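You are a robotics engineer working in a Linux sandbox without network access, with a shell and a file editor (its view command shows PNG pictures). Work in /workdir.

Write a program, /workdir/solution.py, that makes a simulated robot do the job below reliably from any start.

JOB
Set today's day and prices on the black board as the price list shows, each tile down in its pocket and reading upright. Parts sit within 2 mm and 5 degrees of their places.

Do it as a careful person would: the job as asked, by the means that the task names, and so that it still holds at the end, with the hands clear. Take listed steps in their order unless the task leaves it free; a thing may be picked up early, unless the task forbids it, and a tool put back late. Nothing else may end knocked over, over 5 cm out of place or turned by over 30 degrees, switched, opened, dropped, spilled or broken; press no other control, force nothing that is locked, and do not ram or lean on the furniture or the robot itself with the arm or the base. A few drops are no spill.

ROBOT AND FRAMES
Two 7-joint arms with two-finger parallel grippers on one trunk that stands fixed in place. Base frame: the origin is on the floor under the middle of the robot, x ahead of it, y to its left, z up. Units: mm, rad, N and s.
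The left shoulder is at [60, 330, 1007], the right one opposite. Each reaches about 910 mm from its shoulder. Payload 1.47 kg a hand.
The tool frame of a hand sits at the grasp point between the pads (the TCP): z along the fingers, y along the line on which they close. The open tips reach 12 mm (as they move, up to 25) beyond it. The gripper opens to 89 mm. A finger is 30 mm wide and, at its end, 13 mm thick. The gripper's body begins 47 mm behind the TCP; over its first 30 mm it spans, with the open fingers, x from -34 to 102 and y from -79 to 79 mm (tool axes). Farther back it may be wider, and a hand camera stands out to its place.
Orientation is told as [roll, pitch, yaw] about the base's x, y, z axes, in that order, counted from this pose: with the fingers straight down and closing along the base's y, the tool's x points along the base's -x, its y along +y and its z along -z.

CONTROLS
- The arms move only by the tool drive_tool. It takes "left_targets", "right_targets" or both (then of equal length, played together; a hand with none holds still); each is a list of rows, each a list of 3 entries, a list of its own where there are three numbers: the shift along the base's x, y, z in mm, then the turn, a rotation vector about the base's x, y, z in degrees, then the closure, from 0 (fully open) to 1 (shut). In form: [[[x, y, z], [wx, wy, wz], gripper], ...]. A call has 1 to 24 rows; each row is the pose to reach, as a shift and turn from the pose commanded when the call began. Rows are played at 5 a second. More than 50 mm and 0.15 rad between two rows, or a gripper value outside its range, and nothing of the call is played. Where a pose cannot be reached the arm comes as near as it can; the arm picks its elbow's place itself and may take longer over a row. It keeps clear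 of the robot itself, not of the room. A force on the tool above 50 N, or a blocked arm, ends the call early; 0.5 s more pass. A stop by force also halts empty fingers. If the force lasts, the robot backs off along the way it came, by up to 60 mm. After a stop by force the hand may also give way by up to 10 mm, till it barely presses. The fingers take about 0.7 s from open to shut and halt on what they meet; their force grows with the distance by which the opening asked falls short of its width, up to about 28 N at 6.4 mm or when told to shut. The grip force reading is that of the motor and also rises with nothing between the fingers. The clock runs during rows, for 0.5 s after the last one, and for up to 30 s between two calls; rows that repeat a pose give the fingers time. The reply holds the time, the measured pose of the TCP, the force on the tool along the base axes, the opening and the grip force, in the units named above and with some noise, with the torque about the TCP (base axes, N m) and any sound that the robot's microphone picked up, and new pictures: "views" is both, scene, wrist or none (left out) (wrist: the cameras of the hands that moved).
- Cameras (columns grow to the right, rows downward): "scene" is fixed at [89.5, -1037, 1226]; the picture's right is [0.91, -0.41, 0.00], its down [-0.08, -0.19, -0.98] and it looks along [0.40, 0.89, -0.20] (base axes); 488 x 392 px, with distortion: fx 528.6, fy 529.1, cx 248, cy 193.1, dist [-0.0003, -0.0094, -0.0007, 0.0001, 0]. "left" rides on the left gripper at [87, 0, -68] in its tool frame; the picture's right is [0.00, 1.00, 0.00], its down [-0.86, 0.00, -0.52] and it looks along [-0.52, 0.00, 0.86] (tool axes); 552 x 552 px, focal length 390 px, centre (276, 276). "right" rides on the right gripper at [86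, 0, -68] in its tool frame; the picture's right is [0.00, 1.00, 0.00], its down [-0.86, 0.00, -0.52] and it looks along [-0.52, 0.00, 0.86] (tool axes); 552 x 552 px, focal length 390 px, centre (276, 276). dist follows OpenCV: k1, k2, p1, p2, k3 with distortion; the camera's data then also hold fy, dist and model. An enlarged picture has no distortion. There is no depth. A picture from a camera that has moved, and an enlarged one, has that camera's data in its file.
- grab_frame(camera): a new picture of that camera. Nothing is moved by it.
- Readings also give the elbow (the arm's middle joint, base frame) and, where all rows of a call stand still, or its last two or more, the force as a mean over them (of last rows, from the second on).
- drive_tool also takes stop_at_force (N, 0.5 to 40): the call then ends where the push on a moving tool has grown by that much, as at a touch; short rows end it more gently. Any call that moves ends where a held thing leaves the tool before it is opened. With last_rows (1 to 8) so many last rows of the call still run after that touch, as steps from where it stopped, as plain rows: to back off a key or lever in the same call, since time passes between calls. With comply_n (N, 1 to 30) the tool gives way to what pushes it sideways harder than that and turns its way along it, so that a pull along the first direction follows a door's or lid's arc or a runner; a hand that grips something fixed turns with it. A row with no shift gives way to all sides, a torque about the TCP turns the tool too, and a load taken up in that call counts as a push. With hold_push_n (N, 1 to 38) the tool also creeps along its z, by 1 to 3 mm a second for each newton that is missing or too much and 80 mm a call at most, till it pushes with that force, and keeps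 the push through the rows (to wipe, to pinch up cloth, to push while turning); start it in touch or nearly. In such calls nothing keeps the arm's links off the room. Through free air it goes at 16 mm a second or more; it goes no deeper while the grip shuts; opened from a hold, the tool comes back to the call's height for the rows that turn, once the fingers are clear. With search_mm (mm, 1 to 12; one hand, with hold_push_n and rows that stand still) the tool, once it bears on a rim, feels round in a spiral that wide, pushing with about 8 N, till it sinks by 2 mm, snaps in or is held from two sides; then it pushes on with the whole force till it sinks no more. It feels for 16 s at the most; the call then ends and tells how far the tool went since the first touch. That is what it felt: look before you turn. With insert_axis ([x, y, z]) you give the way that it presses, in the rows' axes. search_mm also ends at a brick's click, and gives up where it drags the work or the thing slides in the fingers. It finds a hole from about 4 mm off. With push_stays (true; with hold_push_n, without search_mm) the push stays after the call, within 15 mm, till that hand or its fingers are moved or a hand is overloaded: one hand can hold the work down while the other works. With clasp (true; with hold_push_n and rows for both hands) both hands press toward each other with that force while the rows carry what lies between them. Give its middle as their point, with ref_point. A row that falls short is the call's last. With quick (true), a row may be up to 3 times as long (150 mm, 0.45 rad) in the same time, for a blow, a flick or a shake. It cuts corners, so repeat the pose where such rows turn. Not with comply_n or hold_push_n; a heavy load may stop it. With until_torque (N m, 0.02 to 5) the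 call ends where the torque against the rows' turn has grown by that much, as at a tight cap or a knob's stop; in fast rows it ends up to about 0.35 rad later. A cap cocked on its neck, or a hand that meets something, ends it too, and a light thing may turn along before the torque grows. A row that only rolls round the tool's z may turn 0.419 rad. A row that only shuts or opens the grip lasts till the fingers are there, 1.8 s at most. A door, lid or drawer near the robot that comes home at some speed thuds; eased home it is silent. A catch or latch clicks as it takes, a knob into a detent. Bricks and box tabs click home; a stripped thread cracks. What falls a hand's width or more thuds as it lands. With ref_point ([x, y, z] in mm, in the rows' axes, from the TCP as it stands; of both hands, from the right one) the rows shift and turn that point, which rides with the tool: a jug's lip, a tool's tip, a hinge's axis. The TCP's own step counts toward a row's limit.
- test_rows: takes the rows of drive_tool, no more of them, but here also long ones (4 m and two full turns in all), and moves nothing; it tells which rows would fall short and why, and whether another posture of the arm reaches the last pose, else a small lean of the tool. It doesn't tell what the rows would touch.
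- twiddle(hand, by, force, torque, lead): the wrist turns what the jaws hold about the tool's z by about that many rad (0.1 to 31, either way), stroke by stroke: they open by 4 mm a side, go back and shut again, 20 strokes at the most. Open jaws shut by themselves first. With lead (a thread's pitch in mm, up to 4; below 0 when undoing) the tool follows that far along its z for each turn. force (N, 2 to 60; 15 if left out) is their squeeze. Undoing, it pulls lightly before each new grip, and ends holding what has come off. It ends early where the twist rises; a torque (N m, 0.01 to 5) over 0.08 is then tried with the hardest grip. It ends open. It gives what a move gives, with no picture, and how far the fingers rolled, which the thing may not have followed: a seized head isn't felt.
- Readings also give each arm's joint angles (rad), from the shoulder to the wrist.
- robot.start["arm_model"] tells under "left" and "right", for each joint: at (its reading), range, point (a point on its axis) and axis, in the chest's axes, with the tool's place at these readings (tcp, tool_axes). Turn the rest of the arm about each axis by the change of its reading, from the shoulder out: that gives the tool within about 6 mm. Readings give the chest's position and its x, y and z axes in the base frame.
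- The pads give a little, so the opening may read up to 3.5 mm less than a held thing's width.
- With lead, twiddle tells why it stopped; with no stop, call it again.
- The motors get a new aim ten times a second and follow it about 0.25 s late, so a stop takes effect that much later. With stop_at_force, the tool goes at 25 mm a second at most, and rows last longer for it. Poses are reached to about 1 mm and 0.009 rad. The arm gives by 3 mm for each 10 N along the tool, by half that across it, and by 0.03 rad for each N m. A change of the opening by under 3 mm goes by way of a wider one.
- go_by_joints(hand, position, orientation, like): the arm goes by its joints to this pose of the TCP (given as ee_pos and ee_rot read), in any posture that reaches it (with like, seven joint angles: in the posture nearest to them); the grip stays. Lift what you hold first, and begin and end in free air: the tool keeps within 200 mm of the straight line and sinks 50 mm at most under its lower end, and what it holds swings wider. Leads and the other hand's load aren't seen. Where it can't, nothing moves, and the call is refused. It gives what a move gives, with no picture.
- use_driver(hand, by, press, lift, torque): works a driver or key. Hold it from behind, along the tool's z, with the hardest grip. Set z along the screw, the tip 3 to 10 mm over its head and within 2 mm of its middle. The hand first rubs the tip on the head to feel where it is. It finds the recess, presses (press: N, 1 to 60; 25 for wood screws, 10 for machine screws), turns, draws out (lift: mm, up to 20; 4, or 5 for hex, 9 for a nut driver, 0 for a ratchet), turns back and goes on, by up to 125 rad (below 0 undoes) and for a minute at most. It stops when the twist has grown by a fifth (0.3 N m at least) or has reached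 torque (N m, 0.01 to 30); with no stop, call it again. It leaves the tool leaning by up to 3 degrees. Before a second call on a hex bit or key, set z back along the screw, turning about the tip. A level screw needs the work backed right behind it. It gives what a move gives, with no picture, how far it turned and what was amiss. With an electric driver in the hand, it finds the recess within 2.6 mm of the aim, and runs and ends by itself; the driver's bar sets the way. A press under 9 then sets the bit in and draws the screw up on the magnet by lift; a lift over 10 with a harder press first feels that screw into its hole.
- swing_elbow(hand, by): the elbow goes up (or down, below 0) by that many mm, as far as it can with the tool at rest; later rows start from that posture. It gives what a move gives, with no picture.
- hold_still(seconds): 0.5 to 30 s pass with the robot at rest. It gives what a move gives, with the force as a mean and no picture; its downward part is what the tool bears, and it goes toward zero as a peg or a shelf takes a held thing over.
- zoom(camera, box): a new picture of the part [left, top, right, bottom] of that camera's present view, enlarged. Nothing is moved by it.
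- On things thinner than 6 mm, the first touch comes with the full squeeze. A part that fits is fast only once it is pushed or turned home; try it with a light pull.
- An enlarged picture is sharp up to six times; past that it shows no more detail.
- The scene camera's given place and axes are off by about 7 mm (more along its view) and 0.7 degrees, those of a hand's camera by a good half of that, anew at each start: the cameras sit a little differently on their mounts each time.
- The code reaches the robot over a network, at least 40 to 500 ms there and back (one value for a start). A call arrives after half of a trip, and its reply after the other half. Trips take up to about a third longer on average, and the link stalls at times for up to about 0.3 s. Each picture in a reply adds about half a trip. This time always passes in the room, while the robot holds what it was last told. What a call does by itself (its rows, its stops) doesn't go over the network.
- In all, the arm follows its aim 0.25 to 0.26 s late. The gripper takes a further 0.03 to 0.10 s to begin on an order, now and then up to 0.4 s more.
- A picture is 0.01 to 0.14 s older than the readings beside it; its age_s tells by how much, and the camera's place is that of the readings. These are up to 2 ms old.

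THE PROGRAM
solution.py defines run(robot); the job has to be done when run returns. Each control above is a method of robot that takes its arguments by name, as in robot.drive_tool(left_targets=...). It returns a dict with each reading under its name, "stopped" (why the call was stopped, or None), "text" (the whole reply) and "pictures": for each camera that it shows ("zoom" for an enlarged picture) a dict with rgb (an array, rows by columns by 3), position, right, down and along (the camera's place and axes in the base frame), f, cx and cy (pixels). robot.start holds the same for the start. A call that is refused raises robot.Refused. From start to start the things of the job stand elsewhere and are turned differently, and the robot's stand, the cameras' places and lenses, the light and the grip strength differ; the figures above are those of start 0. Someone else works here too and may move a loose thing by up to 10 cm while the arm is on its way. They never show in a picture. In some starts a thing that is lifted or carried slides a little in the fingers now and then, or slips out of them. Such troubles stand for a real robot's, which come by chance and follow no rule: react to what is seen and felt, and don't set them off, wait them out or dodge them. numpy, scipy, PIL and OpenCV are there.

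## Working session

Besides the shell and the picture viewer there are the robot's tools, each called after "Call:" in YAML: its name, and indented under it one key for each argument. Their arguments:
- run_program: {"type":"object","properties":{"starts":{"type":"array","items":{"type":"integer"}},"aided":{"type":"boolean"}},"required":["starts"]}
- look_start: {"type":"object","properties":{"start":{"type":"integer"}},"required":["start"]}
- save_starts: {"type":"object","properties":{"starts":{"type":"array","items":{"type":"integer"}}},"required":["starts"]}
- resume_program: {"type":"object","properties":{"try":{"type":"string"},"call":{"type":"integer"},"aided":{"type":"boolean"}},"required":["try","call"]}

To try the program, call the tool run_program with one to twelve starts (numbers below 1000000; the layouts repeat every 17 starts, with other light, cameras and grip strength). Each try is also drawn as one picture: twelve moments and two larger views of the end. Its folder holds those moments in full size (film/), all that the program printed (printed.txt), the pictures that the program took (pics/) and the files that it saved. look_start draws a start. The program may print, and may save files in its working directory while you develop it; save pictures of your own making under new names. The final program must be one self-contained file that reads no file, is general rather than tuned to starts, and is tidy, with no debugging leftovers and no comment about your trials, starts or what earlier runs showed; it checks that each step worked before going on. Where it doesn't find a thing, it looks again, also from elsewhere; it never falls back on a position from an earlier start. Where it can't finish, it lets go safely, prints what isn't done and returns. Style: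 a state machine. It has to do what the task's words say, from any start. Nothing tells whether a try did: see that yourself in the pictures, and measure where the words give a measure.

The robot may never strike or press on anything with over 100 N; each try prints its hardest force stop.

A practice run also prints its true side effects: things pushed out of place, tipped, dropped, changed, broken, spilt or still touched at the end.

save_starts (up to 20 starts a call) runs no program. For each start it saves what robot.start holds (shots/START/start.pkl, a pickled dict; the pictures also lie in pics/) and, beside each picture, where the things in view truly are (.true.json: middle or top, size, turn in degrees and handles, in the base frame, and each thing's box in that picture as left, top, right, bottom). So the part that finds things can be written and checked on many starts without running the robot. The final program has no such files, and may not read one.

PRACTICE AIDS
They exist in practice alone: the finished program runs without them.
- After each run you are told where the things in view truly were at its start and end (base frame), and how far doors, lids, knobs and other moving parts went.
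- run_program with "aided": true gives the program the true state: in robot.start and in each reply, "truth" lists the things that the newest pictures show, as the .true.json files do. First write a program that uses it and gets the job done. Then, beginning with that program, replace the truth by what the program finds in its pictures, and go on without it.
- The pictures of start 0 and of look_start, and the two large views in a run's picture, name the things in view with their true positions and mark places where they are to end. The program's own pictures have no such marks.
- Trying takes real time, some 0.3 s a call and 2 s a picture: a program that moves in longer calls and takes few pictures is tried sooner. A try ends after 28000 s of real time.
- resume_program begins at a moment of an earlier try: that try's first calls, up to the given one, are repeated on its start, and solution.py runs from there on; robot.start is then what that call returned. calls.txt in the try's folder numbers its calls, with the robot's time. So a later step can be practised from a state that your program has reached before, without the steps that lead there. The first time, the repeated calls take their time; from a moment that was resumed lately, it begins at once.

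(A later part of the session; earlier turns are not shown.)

```bash
cd /workdir; cat src/d_room.py
```

```text
# --------------------------------------------------------------------- what is known so far

CAMERA_AT = np.array([87.0, 0.0, -68.0])        # in the tool frame
CAMERA_ALONG = np.array([-0.52, 0.0, 0.855])
LOOK_HEIGHT = 50.0      # from where a tile is looked at, above the pose that grips it
CARRY_HEIGHT = 24.0     # of a carried tile's underside above the board


def view_pose(point, heading, lean, distance):
    """The pose at which the hand's camera looks at the point from that distance."""
    ahead = placed(Pose(0, 0, 0, heading, lean).tool, CAMERA_AT + distance * CAMERA_ALONG)
    return Pose(*(point - ahead), heading, lean)


class Room:
    """The board, the list, the trays and the tiles, as last seen."""

    def __init__(self):
        self.board = self.sheet = None      # frames of the board and of the list's picture
        self.lettering = None
        self.wanted = []                    # the listed face for each pocket
        self.trays, self.tiles = [], []
        self.rims = []                      # every sighting of a tray, with its score

    @property
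    def counter(self):
        return self.board[2, 3] - BOARD_THICKNESS

    def seat(self, pocket):
        """The frame of a tile that sits in that pocket."""
        return self.board @ frame((*POCKETS[pocket][:2], TILE_THICKNESS - POCKET_DEPTH))

    def on_pocket(self, pocket):
        """The tiles that lie in or across that pocket."""
        half = np.divide(POCKETS[pocket][2].size, 2) + 3
        return [tile for tile in self.tiles
                if (abs(local(self.seat(pocket), tile.points)[:, :2]) < half).all(1).any()]

    def sits_in(self, tile, pocket):
        offset = relative(self.seat(pocket), tile.frame)
        return (tile.face is self.wanted[pocket] and np.hypot(*offset[:2, 3]) < 3
                and abs(offset[2, 3]) < 2.5 and abs(yaw_of(offset)) < 4 and tilt_of(offset) < 5)

    def open_pockets(self):
        return [pocket for pocket in range(len(POCKETS))
                if not any(self.sits_in(tile, pocket) for tile in self.tiles)]

    def loose_tiles(self):
        return [tile for tile in self.tiles
                if not any(self.sits_in(tile, pocket) for pocket in range(len(POCKETS)))]

    def face_up_tiles(self):
        return [tile for tile in self.tiles if not tile.tumbled]

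    def missing(self):
        """The listed faces for which no tile is known."""
        return Counter(self.wanted) - Counter(tile.face for tile in self.tiles)

    def over_board(self, matrix):
        return within(self.board, BOARD_SIZE, matrix)

    def track_board(self, view):
        """Follow the board, with the tiles on it.  Returns whether the view shows where it is."""
        view.hide(self.sheet, LIST_BOX)
        found = self.lettering.locate(view, self.board)
        if found and found[0] > max(2.5, 4 * view.grain(self.board)):
            dbg(self, f"BOARD MOVED {found[0]:.1f} {desc(relative(self.board, found[1]))}")  # DEV
            for tile in self.tiles:
                if self.over_board(tile.frame):
                    tile.frame = found[1] @ relative(self.board, tile.frame)
            self.board = found[1]
        return found is not None

    def blocks(self, skip):
        """Top frame and size of everything low that stands on the counter."""
        blocks = [(tile.frame, tile.kind.size) for tile in self.tiles if tile is not skip]
        for tray in self.trays:
            x, y = np.subtract(TRAY_SIZE, RIM_WIDTH) / 2
            blocks.append((tray @ frame((0, 0, TRAY_FLOOR - TRAY_RIM)), TRAY_SIZE))
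            for side in (-1, 1):
                blocks.append((tray @ frame((side * x, 0, 0)), (RIM_WIDTH, TRAY_SIZE[1])))
                blocks.append((tray @ frame((0, side * y, 0)), (TRAY_SIZE[0], RIM_WIDTH)))
        return blocks + [(self.board, BOARD_SIZE)]

    def low_gap(self, points, skip=None):
        """The least distance from the points to the counter and the low things on it."""
        gap = points[:, 2].min() - self.counter
        points = points[points[:, 2] < self.counter + 85]
        if len(points):
            middle = points.mean(0)
            radius = np.linalg.norm(points - middle, axis=1).max()
            for top, size in self.blocks(skip):
                if np.linalg.norm(top[:3, 3] - middle) < radius + np.hypot(*size) / 2 + 20:
                    near = local(top, points)
                    beside = (abs(near[:, :2]) - np.divide(size, 2)).max(1)
                    gap = min(gap, np.maximum(beside, near[:, 2]).min())
        return gap

    def high_gap(self, points, tcp):
        """The least distance to the list, and to the unmapped clutter that flanks it."""
        if self.sheet is None:
            return np.inf
        x, y, z = local(self.sheet, points).T
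        to_list = np.maximum.reduce([abs(x) - LIST_WIDTH / 2, z,
                                     points[:, 2] - placed(self.sheet, (0, LIST_ABOVE))[2]])
        foot = frame(placed(self.sheet, (0, -LIST_BELOW)), yaw_of(self.sheet))
        _, behind, above = local(foot, points).T
        limit = max(80.0, local(foot, tcp)[1] + 65)
        return min(to_list.min(), np.maximum(limit - behind, above - 200).min())

    def gaps(self, pose, opening, skip=None, load=()):
        """Clearance of the hand and its load from the low things and from the high ones."""
        fingers, body = (placed(pose.tool, part) for part in hand_points(round(opening)))
        points = np.vstack([fingers, placed(pose.tool, np.reshape(load, (-1, 3)))])
        return (min(self.low_gap(points, skip), self.low_gap(body, skip) - 4),
                self.high_gap(np.vstack([points, body]), pose[:3]))

    def is_free(self, arm, pose, skip=None, load=()):
        """Whether the hand may pass through that pose, with its fingers at any opening."""
        if arm.posture(pose)[0] < 2:
            return False
        if self.board is None:
            return True
        low, high = self.gaps(pose, 40 if len(load) else 60, skip, load)
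        return low > 3 and high > 8

    def route(self, arm, goal, load=(), start=None, skip=None):
        """Goals that lead the hand there: straight on, or turning over open counter.

        A way on which the wrist stays bent is preferred, as a straight one may flip."""
        here = start or arm.pose
        routes = [[goal]]
        if self.board is not None:
            top, x = max(here.z, goal.z), self.board[0, 3] - 50
            for z, y in itertools.product((top, top + 40),
                                          np.linspace((here.y + goal.y) / 2, arm.shoulder[1], 3)):
                ends = [Pose(x, y, z, arm.turn(end) + arm.bearing(x, y), np.clip(end.lean, -20, 20))
                        for end in (here, goal)]
                routes += [[ends[0], goal], [ends[1], goal], [*ends, goal]]
        enough = min(13, arm.posture(here)[1], arm.posture(goal)[1]) - 1
        best = (-np.inf, None)
        for goals in routes:
            poses = arm.path(goals, start)
            bend = min(arm.posture(pose)[1] for pose in poses)
            if bend > best[0] and all(self.is_free(arm, pose, skip, load) for pose in poses[1:-1]):
                best = (bend, goals)
                if bend > enough:
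                    break
        return best[1]

    def supports(self, matrix, kind):
        """The heights at which the face of a tile that lies flat there can be."""
        if self.over_board(matrix):
            corners = placed(matrix, tile_points(kind))
            sunk = any((abs(local(self.seat(index), corners)[:, :2])
                        < np.divide(pocket[2].size, 2) + 3).all()
                       for index, pocket in enumerate(POCKETS))
            heights = [BOARD_THICKNESS] + [BOARD_THICKNESS - POCKET_DEPTH] * sunk
        else:
            heights = [TRAY_FLOOR * any(within(tray, TRAY_SIZE, matrix) for tray in self.trays)]
        return self.counter + TILE_THICKNESS + np.array(heights)

    def grounded(self, view, tile):
        """A sighted tile's frame, moved along the line of sight onto what it lies on.

        A tile that leans, or lies on something unknown, stays where it was seen."""
        if tilt_of(tile.frame) > 5.5:
            return tile.frame
        eye, seen, yaw = view.camera[:3, 3], tile.frame[:3, 3], yaw_of(tile.frame)
        heights = self.counter + TILE_THICKNESS + np.array(
            [0, TRAY_FLOOR, BOARD_THICKNESS - POCKET_DEPTH, BOARD_THICKNESS])
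        doubt = 1.5 + 6 * tile.grain if tile.face else np.inf
        for height in sorted(heights, key=lambda height: abs(height - seen[2])):
            flat = frame(eye + (seen - eye) * (height - eye[2]) / (seen[2] - eye[2]), yaw)
            if (abs(height - seen[2]) < doubt
                    and np.isclose(height, self.supports(flat, tile.kind)).any()):
                return flat
        return frame(seen, yaw)

    def absorb_tray(self, view):
        self.rims.append(spot_tray(view, self.counter))
        dbg(self, f"tray {self.rims[-1][0]:.2f} {desc(self.rims[-1][1])}")  # DEV
        self.trays = []
        for score, tray in sorted(self.rims, key=lambda rim: -rim[0]):
            if score > 0.36 and all(flat_distance(tray, other) > 240
                                    for other in (self.board, *self.trays)):
                self.trays.append(tray)

    def identify(self, view, new):
        """The known tile that a sighting is of, or None."""
        for tile in sorted(self.face_up_tiles(), key=lambda tile: flat_distance(tile.frame, new.frame)):
            unread = tile.face is None or new.face is None
            if (flat_distance(tile.frame, new.frame) < 20
                    or unread and view.separation(tile.bar, new.bar) < 8):
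                return tile
        return None

    def absorb(self, view):
        """Bring the board and the tiles up to date with a view.  Returns the tiles in it."""
        self.track_board(view)
        expected = [tile for tile in self.face_up_tiles() if view.shows(tile.frame, tile.kind)]
        shown = []
        for new in spot_tiles(view, dict.fromkeys(self.wanted), self.counter + 22, expected):
            if new in expected:
                shown.append(new)
                continue
            new.frame = self.grounded(view, new)
            known = self.identify(view, new)
            if known is None:
                self.tiles.append(new)
                shown.append(new)
            elif new.face or not known.face:
                if (new.grain < 1.2 * known.grain or new.face is not known.face
                        or not view.confuses(known.frame, new.frame)):
                    known.update(new)
                shown.append(known)
        for tile in expected + shown:
            tile.missed = 0 if tile in shown else tile.missed + 1
        self.tiles = [tile for tile in self.tiles if tile.missed < 3]
        return shown

    def absorb_tumbled(self, views, kinds, place):
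        """Look near a place for missing tiles of these kinds that lie face down or on a side."""
        ground = frame((*place[:2], self.counter))
        former = [tile for tile in self.tiles
                  if tile.tumbled and flat_distance(tile.frame, ground) < 160]
        self.tiles = [tile for tile in self.tiles if tile not in former]
        for new in spot_tumbled(views, kinds, ground):
            twins = [tile for tile in self.tiles if new.overlaps(tile)]
            is_pocket = self.over_board(new.frame) and new.frame[2, 3] < self.board[2, 3] + 8
            if is_pocket or any(tile.tumbled for tile in twins):
                continue
            # Seen from a slant, the print on a tile's side passes for a tile that lies face up.
            faces = [*self.missing(), *(tile.face for tile in twins if tile.face)]
            if any(new.kind in face.kind.tumbled for face in faces):
                new.failed.update(*(tile.failed for tile in former
                                    if flat_distance(tile.frame, new.frame) < 8))
                self.tiles = [tile for tile in self.tiles if tile not in twins] + [new]


# ------------------------------------------------------------------------------ planning

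# How far the finger tips reach down a tile's sides, and what each depth costs.
SEAT_DEPTHS = {10.0: 0.0, 8.5: 1.5}
FETCH_DEPTHS = {13.0: 0.0, 8.5: 1.5, 5.0: 6.0}
SEAT_SLACK = 3.6                    # how far the fingers may open between seated tiles
SEAT_LEANS = range(-20, 36, 5)
FETCH_LEANS = range(-20, 66, 5)
TIP_MARGIN = 3.0                    # how far the tips stay above the ground when a tile is turned over


@lru_cache(maxsize=None)
def gripping_tool(angle, lean, depth, width):
    """The tool's frame, in a tile's frame, that centres the pads on the tile's sides."""
    x, z = np.meshgrid(np.linspace(-15, 15, 61), tip_depth(width) - np.linspace(0, 30, 61))
    sin, cos = np.sin(np.radians(lean)), np.cos(np.radians(lean))
    along, up = x * cos + z * sin, x * sin - z * cos
    top = up.min() + depth
    return frame(yaw=angle) @ Pose(along[up < top].mean(), 0, -top, 0, lean).tool


class Grip(NamedTuple):
    """A way to hold a tile."""
    arm: Arm
    kind: Kind
    angle: int          # the hand's heading from the tile's own; square at multiples of 90
    lean: float
    depth: float
    slack: float = SEAT_SLACK

    @property
    def width(self):
        angle = np.radians(self.angle)
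        return round(float(np.abs([np.sin(angle), np.cos(angle)]) @ self.kind.size))

    @property
    def footing(self):
        """Grips that share this put the finger tips in the same places."""
        return self.angle % 180, self.depth

    def tool(self, tile_frame):
        return tile_frame @ gripping_tool(*self[2:5], self.width)

    def pose(self, tile_frame):
        return Pose.of(self.tool(tile_frame))

    def roll(self, tile_frame):
        """How far a leaning tile has to turn to come square between level pads."""
        return np.degrees(np.arcsin(abs(self.tool(tile_frame)[2, 1])))

    def effort(self, tile_frame):
        pose = self.pose(tile_frame)
        return max(self.arm.effort(pose), self.arm.effort(pose.raised(LOOK_HEIGHT)))

    def turning(self, a, b):
        """The cost of turning the wrist to carry the tile from one frame to the other."""
        if b is None:
            return 0.0
        return abs(self.arm.turn(self.pose(a)) - self.arm.turn(self.pose(b))) / 200


class EdgeGrip(Grip):
    """A slanting grip that leaves a tile's underside free, and its side away from x too."""

    def tool(self, tile_frame):
        centred = super().tool(np.eye(4))
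        tips = placed(centred, [(x, 0, tip_depth(self.width)) for x in (-15, 15)])
        shift = TIP_MARGIN - self.kind.size[0] / 2 - tips[:, 0].min()
        return tile_frame @ frame((shift, 0, 0)) @ centred


def between_pads(in_hand, grip):
    """A tile's frame in the tool frame, centred and squared up as the closed pads do it."""
    pitch = np.degrees(np.arctan2(in_hand[0, 2], -in_hand[2, 2]))
    return (frame((in_hand[0, 3], 0, in_hand[2, 3]), pitch=-pitch) @ FINGERS_DOWN
            @ frame(yaw=-grip.angle))


class Move(NamedTuple):
    """One carry of a tile: into a pocket or, with pocket None, to a spot for a new grip."""
    tile: Tile
    grip: Grip
    place: np.ndarray       # where it is to lie, in the board's frame
    pocket: int = None


class Planner:
    """Chooses the next tile, the hand, the grip and, where needed, a stop on the way."""

    def __init__(self, room, arms):
        self.room, self.arms = room, arms

    def cost(self, grip, tile_frame, tile):
        """What it costs to hold the tile there with that grip and to open the fingers."""
        effort = grip.effort(tile_frame)
        if effort == np.inf:
            return np.inf
        low, high = self.room.gaps(grip.pose(tile_frame), grip.width + grip.slack, tile,
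                                   pad_points(grip.width))
        if low < 0.3 or high < 12:
            return np.inf
        return (effort + 0.4 * max(0.0, 2 - low) + (max(0.0, 30 - high) / 15) ** 2
                + (grip.roll(tile_frame) / 6) ** 2)

    def grips(self, kind, leans, depth, skews=(0,)):
        for arm, side, skew, lean in itertools.product(self.arms, range(0, 360, 90), skews, leans):
            yield (lean / (18 if lean > 0 else 12)) ** 2, Grip(arm, kind, side + skew, lean, depth)

    def pick_up(self, tile, grip):
        """The cost of picking the tile up, and the grip with the opening that suits."""
        if tile.allows(grip):
            for slack, extra in ((12.0, 0.0), (7.0, 0.7), (SEAT_SLACK, 2.5)):
                cost = self.cost(grip._replace(slack=slack), tile.frame, tile)
                if cost < np.inf:
                    return cost + extra, grip._replace(slack=slack)
        return np.inf, grip

    def seatings(self, tile, pocket):
        """The grips with which the tile can go into the pocket, with their costs."""
        costs = [(bias + self.cost(grip, self.room.seat(pocket), tile), grip)
                 for bias, grip in self.grips(tile.kind, SEAT_LEANS, max(SEAT_DEPTHS))]
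        return [(cost, grip) for cost, grip in costs if cost < np.inf]

    def direct(self, tile, pocket):
        """The cost of taking the tile to the pocket with one grip, and that move."""
        seat = self.room.seat(pocket)
        options = [(np.inf, None)]
        for cost, seating in self.seatings(tile, pocket):
            for depth, extra in SEAT_DEPTHS.items():
                more, grip = self.pick_up(tile, seating._replace(depth=depth))
                if more < np.inf:
                    options.append((cost + extra + more + grip.turning(tile.frame, seat),
                                    Move(tile, grip, relative(self.room.board, seat), pocket)))
                    break
        return min(options, key=lambda option: option[0])

    def spots(self, tile):
        """Frames for the tile on the free, flat part of the board."""
        others = [other for other in self.room.tiles if other is not tile]
        for place in BLANK_SPOTS:
            spot = self.room.board @ frame((*place, tile.kind.thickness))
            if all(flat_distance(spot, other.frame) > 64 for other in others):
                yield from (spot @ frame(yaw=yaw) for yaw in range(0, 360, 15))

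    def fetches(self, tile):
        """The grips with which the tile can be taken; skew ones only where no square one fits."""
        for skews in ((0,), (-10, 10), (-20, 20), (-32, 32, 45)):
            found = []
            for depth, extra in FETCH_DEPTHS.items():
                for bias, grip in self.grips(tile.kind, FETCH_LEANS, depth, skews):
                    cost, grip = self.pick_up(tile, grip)
                    found += [(cost + extra + bias / 2, grip)] * int(cost < np.inf)
            if found:
                break
        return found

    def to_spot(self, tile, spots, legs):
        """The cheapest move to one of the spots, where a grip of each leg has to fit.

        A leg is a list of costs with grips, and the tile's frame at its other end."""
        options = []
        for spot in spots:
            chosen = [min(((cost + grip.effort(spot) + grip.turning(spot, end), grip)
                           for cost, grip in choices),
                          key=lambda leg: leg[0], default=(np.inf, None)) for choices, end in legs]
            options.append((sum(cost for cost, _ in chosen), spot, [grip for _, grip in chosen]))
        for cost, spot, grips in sorted(options, key=lambda option: option[0]):
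            if cost < np.inf and all(self.cost(grip._replace(slack=12.0), spot, tile) < np.inf
                                     for grip in grips):
                return Move(tile, grips[0], relative(self.room.board, spot))
        return None

    def via_spot(self, tile, pocket=None):
        """The first of two moves: to a spot from which a new grip reaches the pocket."""
        legs = [(self.fetches(tile), tile.frame)]
        if pocket is not None:
            legs.append((self.seatings(tile, pocket), self.room.seat(pocket)))
        return self.to_spot(tile, self.spots(tile), legs)

    def turn_over(self, tile):
        """A quarter turn of a tumbled tile, or else a move to where there is room for one."""
        kind, spots = tile.kind, list(self.spots(tile))
        grips = [EdgeGrip(arm, kind, angle, lean - angle / 2, min(kind.thickness - TIP_MARGIN, 26))
                 for arm in self.arms for angle in (0, 180) for lean in (55, 60, 65)]
        picks = [pick for pick in (self.pick_up(tile, grip) for grip in grips) if pick[0] < 6]
        quarter = frame((-kind.thickness / 2, 0, kind.size[0] / 2 - kind.thickness), pitch=-90)
        return (self.to_spot(tile, [spot @ quarter for spot in spots], [(picks, tile.frame)])
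                or self.to_spot(tile, spots, [(self.fetches(tile), tile.frame),
                                              ([(0.0, grip) for grip in grips], None)]))

    def moves(self, busy_arm):
        """The possible moves, the most urgent first; None stands for one that is not."""
        room, loose = self.room, self.room.loose_tiles()
        pairs = [(tile, pocket) for pocket in room.open_pockets() for tile in loose
                 if tile.face is room.wanted[pocket] and set(room.on_pocket(pocket)) <= {tile}]
        direct = sorted((option for option in itertools.starmap(self.direct, pairs) if option[1]),
                        key=lambda option: option[0] + 2 * (option[1].grip.arm is not busy_arm))
        level = [(cost, move) for cost, move in direct if tilt_of(move.tile.frame) < 1]
        yield from (move for _, move in level if room.over_board(move.tile.frame))
        yield from (self.turn_over(tile) for tile in loose if tile.tumbled)
        for tile in loose:
            if any(tile in room.on_pocket(pocket) for pocket in range(len(POCKETS))):
                yield self.via_spot(tile, dict(pairs).get(tile))
        yield from (move for cost, move in level if cost < 6)
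        yield from itertools.starmap(self.via_spot, pairs)
        yield from (move for _, move in direct)

    def next_move(self, busy_arm):
        return next(filter(None, self.moves(busy_arm)), None)
```

```bash
cd /workdir; cat src/e_job.py
```

```text
# ----------------------------------------------------------------------- the state machine

class State(Enum):
    FIND_BOARD = auto()
    READ_LIST = auto()
    CALIBRATE = auto()
    SURVEY = auto()
    PLAN = auto()
    APPROACH = auto()
    INSPECT = auto()
    GRASP = auto()
    CARRY = auto()
    RELOCATE = auto()
    INSERT = auto()
    PUT_ASIDE = auto()
    SET_DOWN = auto()
    RELEASE = auto()
    RECOVER = auto()
    SEARCH = auto()
    VERIFY = auto()
    FINISH = auto()
    DONE = auto()


class Job:
    """Each state is a method that does one step, checks it and returns the next state."""

    LIMITS = {State.FIND_BOARD: 6, State.READ_LIST: 3, State.CALIBRATE: 3, State.SURVEY: 6,
              State.RECOVER: 40, State.VERIFY: 6}
    USUAL_LIMIT = 90

    def __init__(self, robot):
        self.robot = robot
        self.troubles = Dropped, Stuck, robot.Refused, ValueError, cv2.error    # or a failed fit
        self.arms = [Arm(robot, name) for name in ("left", "right")]
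        self.room = Room()
        self.planner = Planner(self.room, self.arms)
        self.visits = Counter()
        self.arm = None         # the arm at work; the other one is parked
        self.list_view = None
        self.move = None
        self.goal = None        # the frame that the carried tile is to get
        self.in_hand = None     # the carried tile's frame in the tool frame
        self.lost_at = None     # where a tile was last lost sight of
        self.tries = Counter()  # visits of each state since the tile was gripped
        self.verified = False

    def run(self):
        state = State.FIND_BOARD
        while state is not State.DONE:
            self.visits[state] += 1
            self.tries[state] += 1
            if self.visits[state] > self.LIMITS.get(state, self.USUAL_LIMIT):
                print(f"Giving up: {state.name} was tried too often.")
                state = State.FINISH
            dbg(self, state.name)  # DEV
            try:
                state = getattr(self, state.name.lower())()
            except self.troubles as trouble:
                print(f"{state.name}: {trouble}")
                if self.move:
                    self.move.tile.failed.add(self.move.grip[:4])
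                    state = State.PUT_ASIDE if self.arm.holding else State.RECOVER

    # ---- moving and looking

    @property
    def load(self):
        """Points on the carried tile, in the tool frame."""
        return placed(self.in_hand, tile_points(self.move.tile.kind)) if self.arm.holding else ()

    def travel(self, goal):
        goals = self.room.route(self.arm, goal, self.load)
        if goals is None:
            raise Stuck(f"no clear way for the {self.arm.name} hand to {np.round(goal)}")
        self.arm.drive(*goals)

    def park(self, arm):
        x, y, z = arm.shoulder + (350, arm.side * 170, 70)
        goal = Pose(x, y, z, np.clip(arm.turn(arm.pose), 30, 330) + arm.bearing(x, y))
        arm.play(arm.path(self.room.route(arm, goal) or [goal]))

    def use(self, arm):
        """Make that arm the one at work, and undo any winding-up of its joints."""
        if self.arm and self.arm.holding:
            return
        if arm is not self.arm:
            self.park(next(other for other in self.arms if other is not arm))
            self.arm = arm
        if arm.twist > 0.55 and self.room.sheet is not None:
            low, high = self.room.gaps(arm.pose, FULL_OPENING)
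            dbg(self, f"untwist {arm.joints} low {low:.0f} high {high:.0f}")  # DEV
            if arm.twist > 1.1 or high < 45:
                self.park(arm)
            elif low < 55:
                arm.rise(55 - low)
            arm.untwist()
            dbg(self, f"     to {arm.joints}")  # DEV

    def nearest_arm(self, point):
        return min(self.arms, key=lambda arm: np.linalg.norm(point - arm.shoulder))

    def look_at(self, point, turn, distance, leans):
        """A view of the point from that side, with the first lean that the arm can take."""
        arm = self.arm
        self.use(arm)
        for away, lean in itertools.product((distance, 1.3 * distance), leans):
            pose = view_pose(point, turn + arm.bearing(*point[:2]), lean, away)
            if arm.effort(pose) < 3 and self.room.is_free(arm, pose.raised(-15)):
                goals = self.room.route(arm, pose, self.load)
                if goals:
                    arm.set_opening(0 if arm.holding else FULL_OPENING)
                    arm.play(arm.path([*goals, pose]))
                    return [arm.look()]
        return []

    def turns(self, turns):
        """The wrist turns in the order that suits the working arm's present one."""
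        return sorted(turns, reverse=bool(self.arm.turn(self.arm.pose) > 180))

    def look_around(self, point, distance):
        """Views of a place from several sides, which are new ones after each survey."""
        self.use(self.nearest_arm(point))
        shift = 35 * (self.visits[State.SURVEY] - 1)
        for turn in self.turns(30 + (turn + shift) % 300 for turn in (10, 100, 170, 280)):
            yield from self.look_at(point, turn, distance, (15, 30, 0, 45, -15, 60, -30))

    # ---- getting to know the place

    def board_views(self):
        if self.visits[State.FIND_BOARD] == 1:
            yield from (View(self.robot.start["pictures"][arm.name], arm) for arm in self.arms)
        for y in (60, -120, 240, -300, 420):
            self.use(self.nearest_arm((0, y, 0)))
            heading = self.arm.bearing(420, y) + self.arm.side * 25
            self.travel(Pose(420, y, self.arm.shoulder[2] + 150, heading))
            yield self.arm.look()

    def find_board(self):
        lines = outline(POCKETS, OUTLINE_EXCESS)
        for view in self.board_views():
            for counter in COUNTER_HEIGHTS:
                rough = spot_board(view, counter + BOARD_THICKNESS)
                board, share, count = fit_outline([view], rough, lines, LEVEL, (8, 5, 2.5))
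                if share > 0.75 and count > 110:
                    self.room.board = board
                    return State.READ_LIST
        print("The board was not found.")
        return State.FINISH

    def read_list(self):
        room = self.room
        lines = outline(POCKETS, 0.8, LIST_SCALE)
        point = room.board[:3, 3] + (190, -60, 75)
        for aside, lean in ((0, -45), (0, -52), (70, -38), (-70, -45), (170, -45), (-170, -38)):
            self.use(self.nearest_arm(point))
            turn = np.clip(-self.arm.bearing(*(point[:2] - (250, 0))) % 360, 30, 330)
            for view in self.look_at(point + (0, aside, 0), turn, 350, (lean,)):
                sheet, share, count = fit_outline([view], spot_list(view, room.board), lines, FREE,
                                                  (8, 5, 2.5), ridge=False)
                dbg(self, f"list {desc(sheet)} {share:.2f} {count}")  # DEV
                if share < 0.75 or count < 130:
                    continue
                point = placed(sheet, lines[0].mean(0))
                corners = view.pixels(placed(sheet, lines[0]))
                low, high = corners.min(0), corners.max(0)
                half = (high - low).max() / 2 + 14
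                middle = np.clip((low + high) / 2, half, view.clear.shape[0] - half)
                close = self.arm.look([*(middle - half), *(middle + half)])
                sheet, share, _ = fit_outline([close], sheet, lines, FREE, (2.5, 1.5), ridge=False)
                cells = [(sheet @ frame((LIST_SCALE * x, LIST_SCALE * y, 0)), kind)
                         for x, y, kind in POCKETS]
                if share > 0.85 and all(close.shows(*cell) for cell in cells):
                    room.sheet, room.wanted, self.list_view = sheet, [], close
                    for face in (Face(close, *cell) for cell in cells):
                        room.wanted.append(next((known for known in room.wanted
                                                 if known.likeness(face) > 0.96), face))
                    dbg(self, f"wanted {[room.wanted.index(face) for face in room.wanted]}")  # DEV
                    return State.CALIBRATE
        print("The price list could not be read.")
        return State.FINISH

    def calibrate(self):
        """Find how the cameras really sit on the hands, from views of the board all round."""
        room, views = self.room, []
        pockets = placed(room.board, (45, -5))
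        for arm in sorted(self.arms, key=lambda arm: arm is not self.arm):
            self.use(arm)
            for turn in self.turns((30, 105, 180, 255, 330)):
                leans = {30: (-20, -30, -10, -40), 180: (30, 20, 40, 10, 50)}.get(
                    turn, (0, 10, -10, 20, -20, 30, -30, 45))
                views += self.look_at(pockets, turn, 200, leans)
        lines = outline(POCKETS, OUTLINE_EXCESS)
        sheet_from_camera = relative(self.list_view.camera, room.sheet)
        board, share, _ = fit_outline(views, room.board, lines, LEVEL, (14, 8, 4, 2, 1.5),
                                      calibrate=self.arms)
        dbg(self, f"calibrated on {len(views)} share {share:.2f} {desc(board)} {[arm.mount.round(2).tolist() for arm in self.arms]}")  # DEV
        if share < 0.7 or {view.arm for view in views} != set(self.arms):
            for arm in self.arms:
                arm.mount = np.zeros(6)
            return State.FIND_BOARD
        room.board, room.sheet = board, self.list_view.camera @ sheet_from_camera
        room.lettering = Lettering(views, board)
        return State.SURVEY

    def survey(self):
        """Look over the counter; each later survey looks closer, and from new sides."""
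        room, again = self.room, self.visits[State.SURVEY] - 1
        stations = [(20, 330, 30, 380), (130, 350, 180, 330), (-30, 340, 200, 370)]
        if again:
            turn = (70 * again) % 300 + 30
            stations = [(ahead, aside, 180 if ahead > 0 else turn, 300)
                        for ahead, way in ((-70, 1), (150, -1)) for aside in (40, 260, 480)[::way]]
        for tile in room.tiles:
            tile.failed = set()
        for arm in sorted(self.arms, key=lambda arm: arm is not self.arm):
            self.use(arm)
            views = []
            for ahead, aside, turn, distance in stations:
                point = room.board[:3, 3] + (ahead, arm.side * aside, 0)
                leans = (30, 45, 55, 15, 0) if 90 < turn < 270 else (0, -15, -30, 15)
                views += self.look_at(point, turn, distance, leans)
            for view in views:
                room.absorb_tray(view)
            for view in views:
                room.absorb(view)
        dbg_tiles(self)  # DEV
        return State.SEARCH if self.lost_at is not None and room.missing() else State.PLAN

    # ---- moving a tile

    def carry_pose(self, pose, tile_frame, kind):
        """The pose, raised so that the tile which it holds there is at carrying height."""
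        lowest = placed(tile_frame, tile_points(kind))[:, 2].min()
        return pose.raised(max(self.room.board[2, 3] + CARRY_HEIGHT - lowest, 16))

    def is_feasible(self, move):
        """Whether there are clear ways for the whole move, and the arm can follow them."""
        room, tile, arm = self.room, move.tile, move.grip.arm
        goal = room.board @ move.place
        pick, put = move.grip.pose(tile.frame), move.grip.pose(goal)
        lifted = self.carry_pose(pick, tile.frame, tile.kind)
        load = local(pick.tool, tile.points)
        there = room.route(arm, pick.raised(LOOK_HEIGHT))
        across = room.route(arm, self.carry_pose(put, goal, tile.kind), load, lifted, tile)
        dbg(self, f"try {arm.name} {type(move.grip).__name__} {move.grip[2:]} tile {tile.face and room.wanted.index(tile.face)} {desc(tile.frame)} -> pocket {move.pocket} {desc(goal)} routes {there and len(there)} {across and len(across)}")  # DEV
        return there and across and arm.can_follow(arm.path([*there, pick, lifted, *across, put]))

    def plan(self):
        self.move = None
        if not self.room.open_pockets():
            return State.VERIFY
        while move := self.planner.next_move(self.arm):
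            self.use(move.grip.arm)
            if self.is_feasible(move):
                self.move = move
                return State.APPROACH
            move.tile.failed.add(move.grip[:4])
        return State.SURVEY

    def hover_over_tile(self):
        tile, grip = self.move.tile, self.move.grip
        if grip.arm is not self.arm:
            self.use(grip.arm)
        self.arm.set_opening(grip.width + grip.slack)
        self.travel(grip.pose(tile.frame).raised(LOOK_HEIGHT))

    def still_as_planned(self, before, face):
        tile, grip = self.move.tile, self.move.grip
        offset = relative(before, tile.frame)
        return (tile.face is face and np.hypot(*offset[:2, 3]) < 8 and abs(yaw_of(offset)) < 8
                and tilt_of(offset) < 12 and tile.allows(grip)
                and self.planner.cost(grip, tile.frame, tile) < np.inf)

    def approach(self):
        """Go over the tile and make sure that it is the right one and still lies there."""
        tile = self.move.tile
        before, face = tile.frame, tile.face
        self.hover_over_tile()
        if tile.tumbled:
            return State.GRASP
        if tile not in self.room.absorb(self.arm.look()):
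            return State.INSPECT
        dbg(self, f"close {desc(tile.frame)} misfit {tile.misfit:.3f} was {desc(before)}")  # DEV
        return State.GRASP if self.still_as_planned(before, face) else State.PLAN

    def inspect(self):
        """The tile was not made out from above: look at its place from other sides."""
        tile = self.move.tile
        before, face = tile.frame, tile.face
        if tile.tumbled:
            return State.RECOVER
        for view in self.look_around(before[:3, 3], 240):
            if tile in self.room.absorb(view):
                if not self.still_as_planned(before, face):
                    return State.PLAN
                self.hover_over_tile()
                return State.GRASP
            if tile not in self.room.tiles:
                break
        self.room.tiles = [other for other in self.room.tiles if other is not tile]
        dbg_tiles(self)  # DEV
        return State.PLAN

    def grasp(self):
        arm, tile, grip = self.arm, self.move.tile, self.move.grip
        pose = grip.pose(tile.frame)
        if arm.lower(pose, grip.depth + 3):
            print("The fingers met something on their way down.")
            dbg(self, f"touch {arm.pose.z - pose.z:.1f} above")  # DEV
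            tile.failed.add(grip.footing)
            arm.rise(LOOK_HEIGHT)
            return State.INSPECT
        arm.work_fingers(0)
        least = grip.width if grip.angle % 90 == 0 else min(tile.kind.size)
        if not least - 3.5 < arm.opening < grip.width + 3.5:
            print(f"The fingers closed to {arm.opening} mm, not on the tile's sides.")
            tile.failed.add(grip[:4])
            arm.work_fingers(max(arm.opening, grip.width) + grip.slack)
            arm.rise(LOOK_HEIGHT)
            return State.INSPECT
        arm.holding, self.tries = True, Counter()
        self.in_hand = between_pads(relative(arm.tool, tile.frame), grip)
        self.room.tiles.remove(tile)
        arm.drive(self.carry_pose(pose, tile.frame, tile.kind))
        return State.CARRY

    def pose_for(self, goal):
        """The pose that puts the carried tile at the goal."""
        return Pose.of(goal @ np.linalg.inv(self.in_hand))

    def measure_in_hand(self, view):
        """Find how the tile now sits between the pads, if its face can be made out."""
        face = self.move.tile.face
        if face is None or self.move.grip.angle % 90:
            return
        x, y, z = self.in_hand[:3, :3]          # the tool's axes, in the tile's frame
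        freedoms = np.block([[np.array([x, z, y]), np.zeros((3, 3))], [np.zeros(3), y]])
        near = [(0, 0), (0, 3), (0, 6), (0, 9), (0, -3), (4, 0), (8, 0), (-6, 0)]
        far = itertools.product(range(-18, 19, 3), range(-3, 10, 3))
        for slides, doubts in ((near, (1, 8, 1, 2)), (far, (4, 8, 1, 15))):
            guess = min((view.tool @ nudged(self.in_hand, slide @ freedoms[:2]) for slide in slides),
                        key=lambda guess: np.square(face.misfit(view, guess, 1.6)).sum())
            _, guess = face.align(view, guess, freedoms[1:3], doubts[1:3], (1.6,))
            misfit, seen = face.align(view, guess, freedoms, doubts, (0.6,))
            dbg(self, f"in hand misfit {misfit:.3f} change {relative(view.tool, seen)[:3, 3] - self.in_hand[:3, 3]} pitch {tilt_of(relative(self.in_hand, relative(view.tool, seen))):.1f}" + " NOT SEEN" * (misfit > STILL_THERE))  # DEV
            if misfit < STILL_THERE:
                self.in_hand = between_pads(relative(view.tool, seen), self.move.grip)
                return

    def measure_pocket(self, view):
        """Correct the goal by the outlines in the view.  Returns False if they are not there."""
        room = self.room
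        view.hide(view.tool @ self.in_hand, np.add(tile_box(self.move.tile.kind), (-1.5, 1.5)))
        for tile in room.tiles:
            view.hide(tile.frame, np.add(tile_box(tile.kind), (-1, 1)))
        lines = outline([POCKETS[index] for index in room.open_pockets()], OUTLINE_EXCESS)
        board, share, count = fit_outline([view], room.board, lines, SHIFTS[:2], (3, 1.5))
        dbg(self, f"board share {share:.2f} n {count} shift {relative(room.board, board)[:2, 3]}")  # DEV
        if share > 0.6 and count >= 10:
            self.goal = board @ self.move.place
        return share > 0.45 or view.count_visible(placed(room.board, lines[0])) < 14

    def carry(self):
        """Bring the tile over its goal, then measure both in one picture."""
        arm, room, move, board = self.arm, self.room, self.move, self.room.board
        self.goal = board @ move.place
        self.travel(self.carry_pose(self.pose_for(self.goal), self.goal, move.tile.kind))
        view = arm.look()
        self.measure_in_hand(view)
        located = room.track_board(view)
        if room.board is not board and self.tries[State.CARRY] < 8:
            return State.CARRY
        if move.pocket is None:
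            return State.SET_DOWN
        if not (self.measure_pocket(view) or located or self.tries[State.RELOCATE]):
            return State.RELOCATE
        pose = self.pose_for(self.goal)
        if arm.effort(pose) == np.inf or min(room.gaps(pose.raised(2.5), move.grip.width)) < -1:
            raise Stuck("the tile sits too awkwardly in the fingers for its pocket")
        return State.INSERT

    def relocate(self):
        """The pocket is not where it should be: look at the whole board again."""
        for view in self.look_around(self.room.board[:3, 3], 280):
            if self.room.track_board(view):
                break
        return State.CARRY

    def underside(self):
        """The height of the carried tile's underside above the board."""
        top = self.arm.tool @ self.in_hand
        return placed(top, tile_points(self.move.tile.kind))[:, 2].min() - self.room.board[2, 3]

    def insert(self):
        """Lower the tile into its pocket; where it meets the rim, feel for the way in."""
        arm = self.arm
        arm.lower(self.pose_for(self.goal).raised(-1.5), POCKET_DEPTH + 4.5, force=7)
        height = self.underside()
        dbg(self, f"lowered touched {bool(arm.stopped)} underside {height:.1f} off {arm.tool[:2, 3] - self.pose_for(self.goal)[:2]}")  # DEV
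        if -4 <= height < 4:
            arm.feel_in(3)
            dbg(self, f"searched underside {self.underside():.1f} off {arm.tool[:2, 3] - self.pose_for(self.goal)[:2]}")  # DEV
        if self.underside() < max(-4, min(height, 4) - 4):
            return State.RELEASE
        print("The tile did not go into its pocket.")
        arm.rise(max(CARRY_HEIGHT - self.underside(), 12))
        return {1: State.CARRY, 2: State.RELOCATE}.get(self.tries[State.INSERT], State.PUT_ASIDE)

    def put_aside(self):
        """The carried tile cannot go where it should: choose where to leave it for a new grip."""
        arm, room, tile = self.arm, self.room, self.move.tile

        def awkwardness(spot):
            pose = self.pose_for(spot)
            return arm.effort(pose) + abs(arm.turn(pose) - arm.turn(arm.pose)) / 100

        spots = [spot for spot in sorted(self.planner.spots(tile), key=awkwardness)[:1]
                 if awkwardness(spot) < np.inf] + [tile.frame]
        if self.tries[State.PUT_ASIDE] > len(spots):
            self.let_go()
            return State.RECOVER
        place = relative(room.board, spots[self.tries[State.PUT_ASIDE] - 1])
        self.move = self.move._replace(place=place, pocket=None)
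        return State.CARRY

    def let_go(self):
        """Lower the carried tile straight down until it rests on something, and open."""
        arm = self.arm
        with suppress(Stuck, Dropped):
            arm.lower(arm.pose.raised(-self.underside() - BOARD_THICKNESS - 4), 40)
        arm.work_fingers(max(arm.opening, self.move.grip.width) + 8)
        arm.rise(LOOK_HEIGHT)

    def set_down(self):
        """Lower the tile till it is felt to rest."""
        for below in (4, 14):
            if self.arm.lower(self.pose_for(self.goal).raised(-below), 10):
                dbg(self, f"set down underside {self.underside():.1f}")  # DEV
                return State.RELEASE
        raise Stuck("the tile found nothing to rest on")

    def release(self):
        """Open, withdraw and see how the tile lies."""
        arm, tile = self.arm, self.move.tile
        tile.frame, tile.grain, tile.failed = self.goal, np.inf, set()
        self.room.tiles.append(tile)
        arm.work_fingers(arm.opening + (10 if self.move.pocket is None else SEAT_SLACK))
        arm.rise(LOOK_HEIGHT)
        shown = [] if tile.tumbled else self.room.absorb(arm.look())
        dbg(self, f"released seen {tile in shown} {desc(relative(self.goal, tile.frame))} misfit {tile.misfit:.3f}")  # DEV
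        return State.PLAN if tile in shown else State.RECOVER

    def recover(self):
        """After a slip, a blocked move or an unseen release: get clear and note the place."""
        arm = self.arm
        self.lost_at = np.array([*arm.tool[:2, 3], self.room.counter + TILE_THICKNESS])
        arm.rise(max(self.room.board[2, 3] + 90 - arm.pose.z, 10))
        return State.SEARCH

    def search(self):
        """See what lies where a tile was lost sight of, whichever way up."""
        room, missing = self.room, self.room.missing()
        views = list(self.look_around(self.lost_at, 240))
        for view in views:
            room.absorb(view)
        if len(views) > 1:
            room.absorb_tumbled(views, {face.kind for face in missing | room.missing()}, self.lost_at)
        dbg_tiles(self)  # DEV
        return State.PLAN

    def verify(self):
        """See every tile in its pocket, in new pictures."""
        room = self.room
        for tile in room.tiles:
            tile.grain = np.inf
        for view in self.look_around(placed(room.board, (45, 0)), 215):
            room.absorb(view)
            dbg(self, "verify " + " | ".join(f"{p} {relative(room.seat(p), t.frame)[:3, 3]} {t.grain:.1f}" for p in range(10) for t in room.on_pocket(p)))  # DEV
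            if all(any(tile.grain < 0.8 and room.sits_in(tile, pocket) for tile in room.tiles)
                   for pocket in range(len(POCKETS))):
                self.verified = True
                return State.FINISH
        return State.PLAN

    def finish(self):
        """Let go of anything still held, take the hands away and tell how things stand."""
        if self.arm and self.arm.holding:
            with suppress(*self.troubles):
                self.let_go()
        for arm in self.arms:
            with suppress(*self.troubles):
                self.park(arm)
        if self.verified:
            print("The day and all prices are set.")
        else:
            pockets = self.room.open_pockets() if self.room.wanted else range(len(POCKETS))
            print("Not done:", ", ".join(POCKET_NAMES[pocket] for pocket in pockets)
                  or "the last check of the board")
        return State.DONE


def run(robot):
    Job(robot).run()
```

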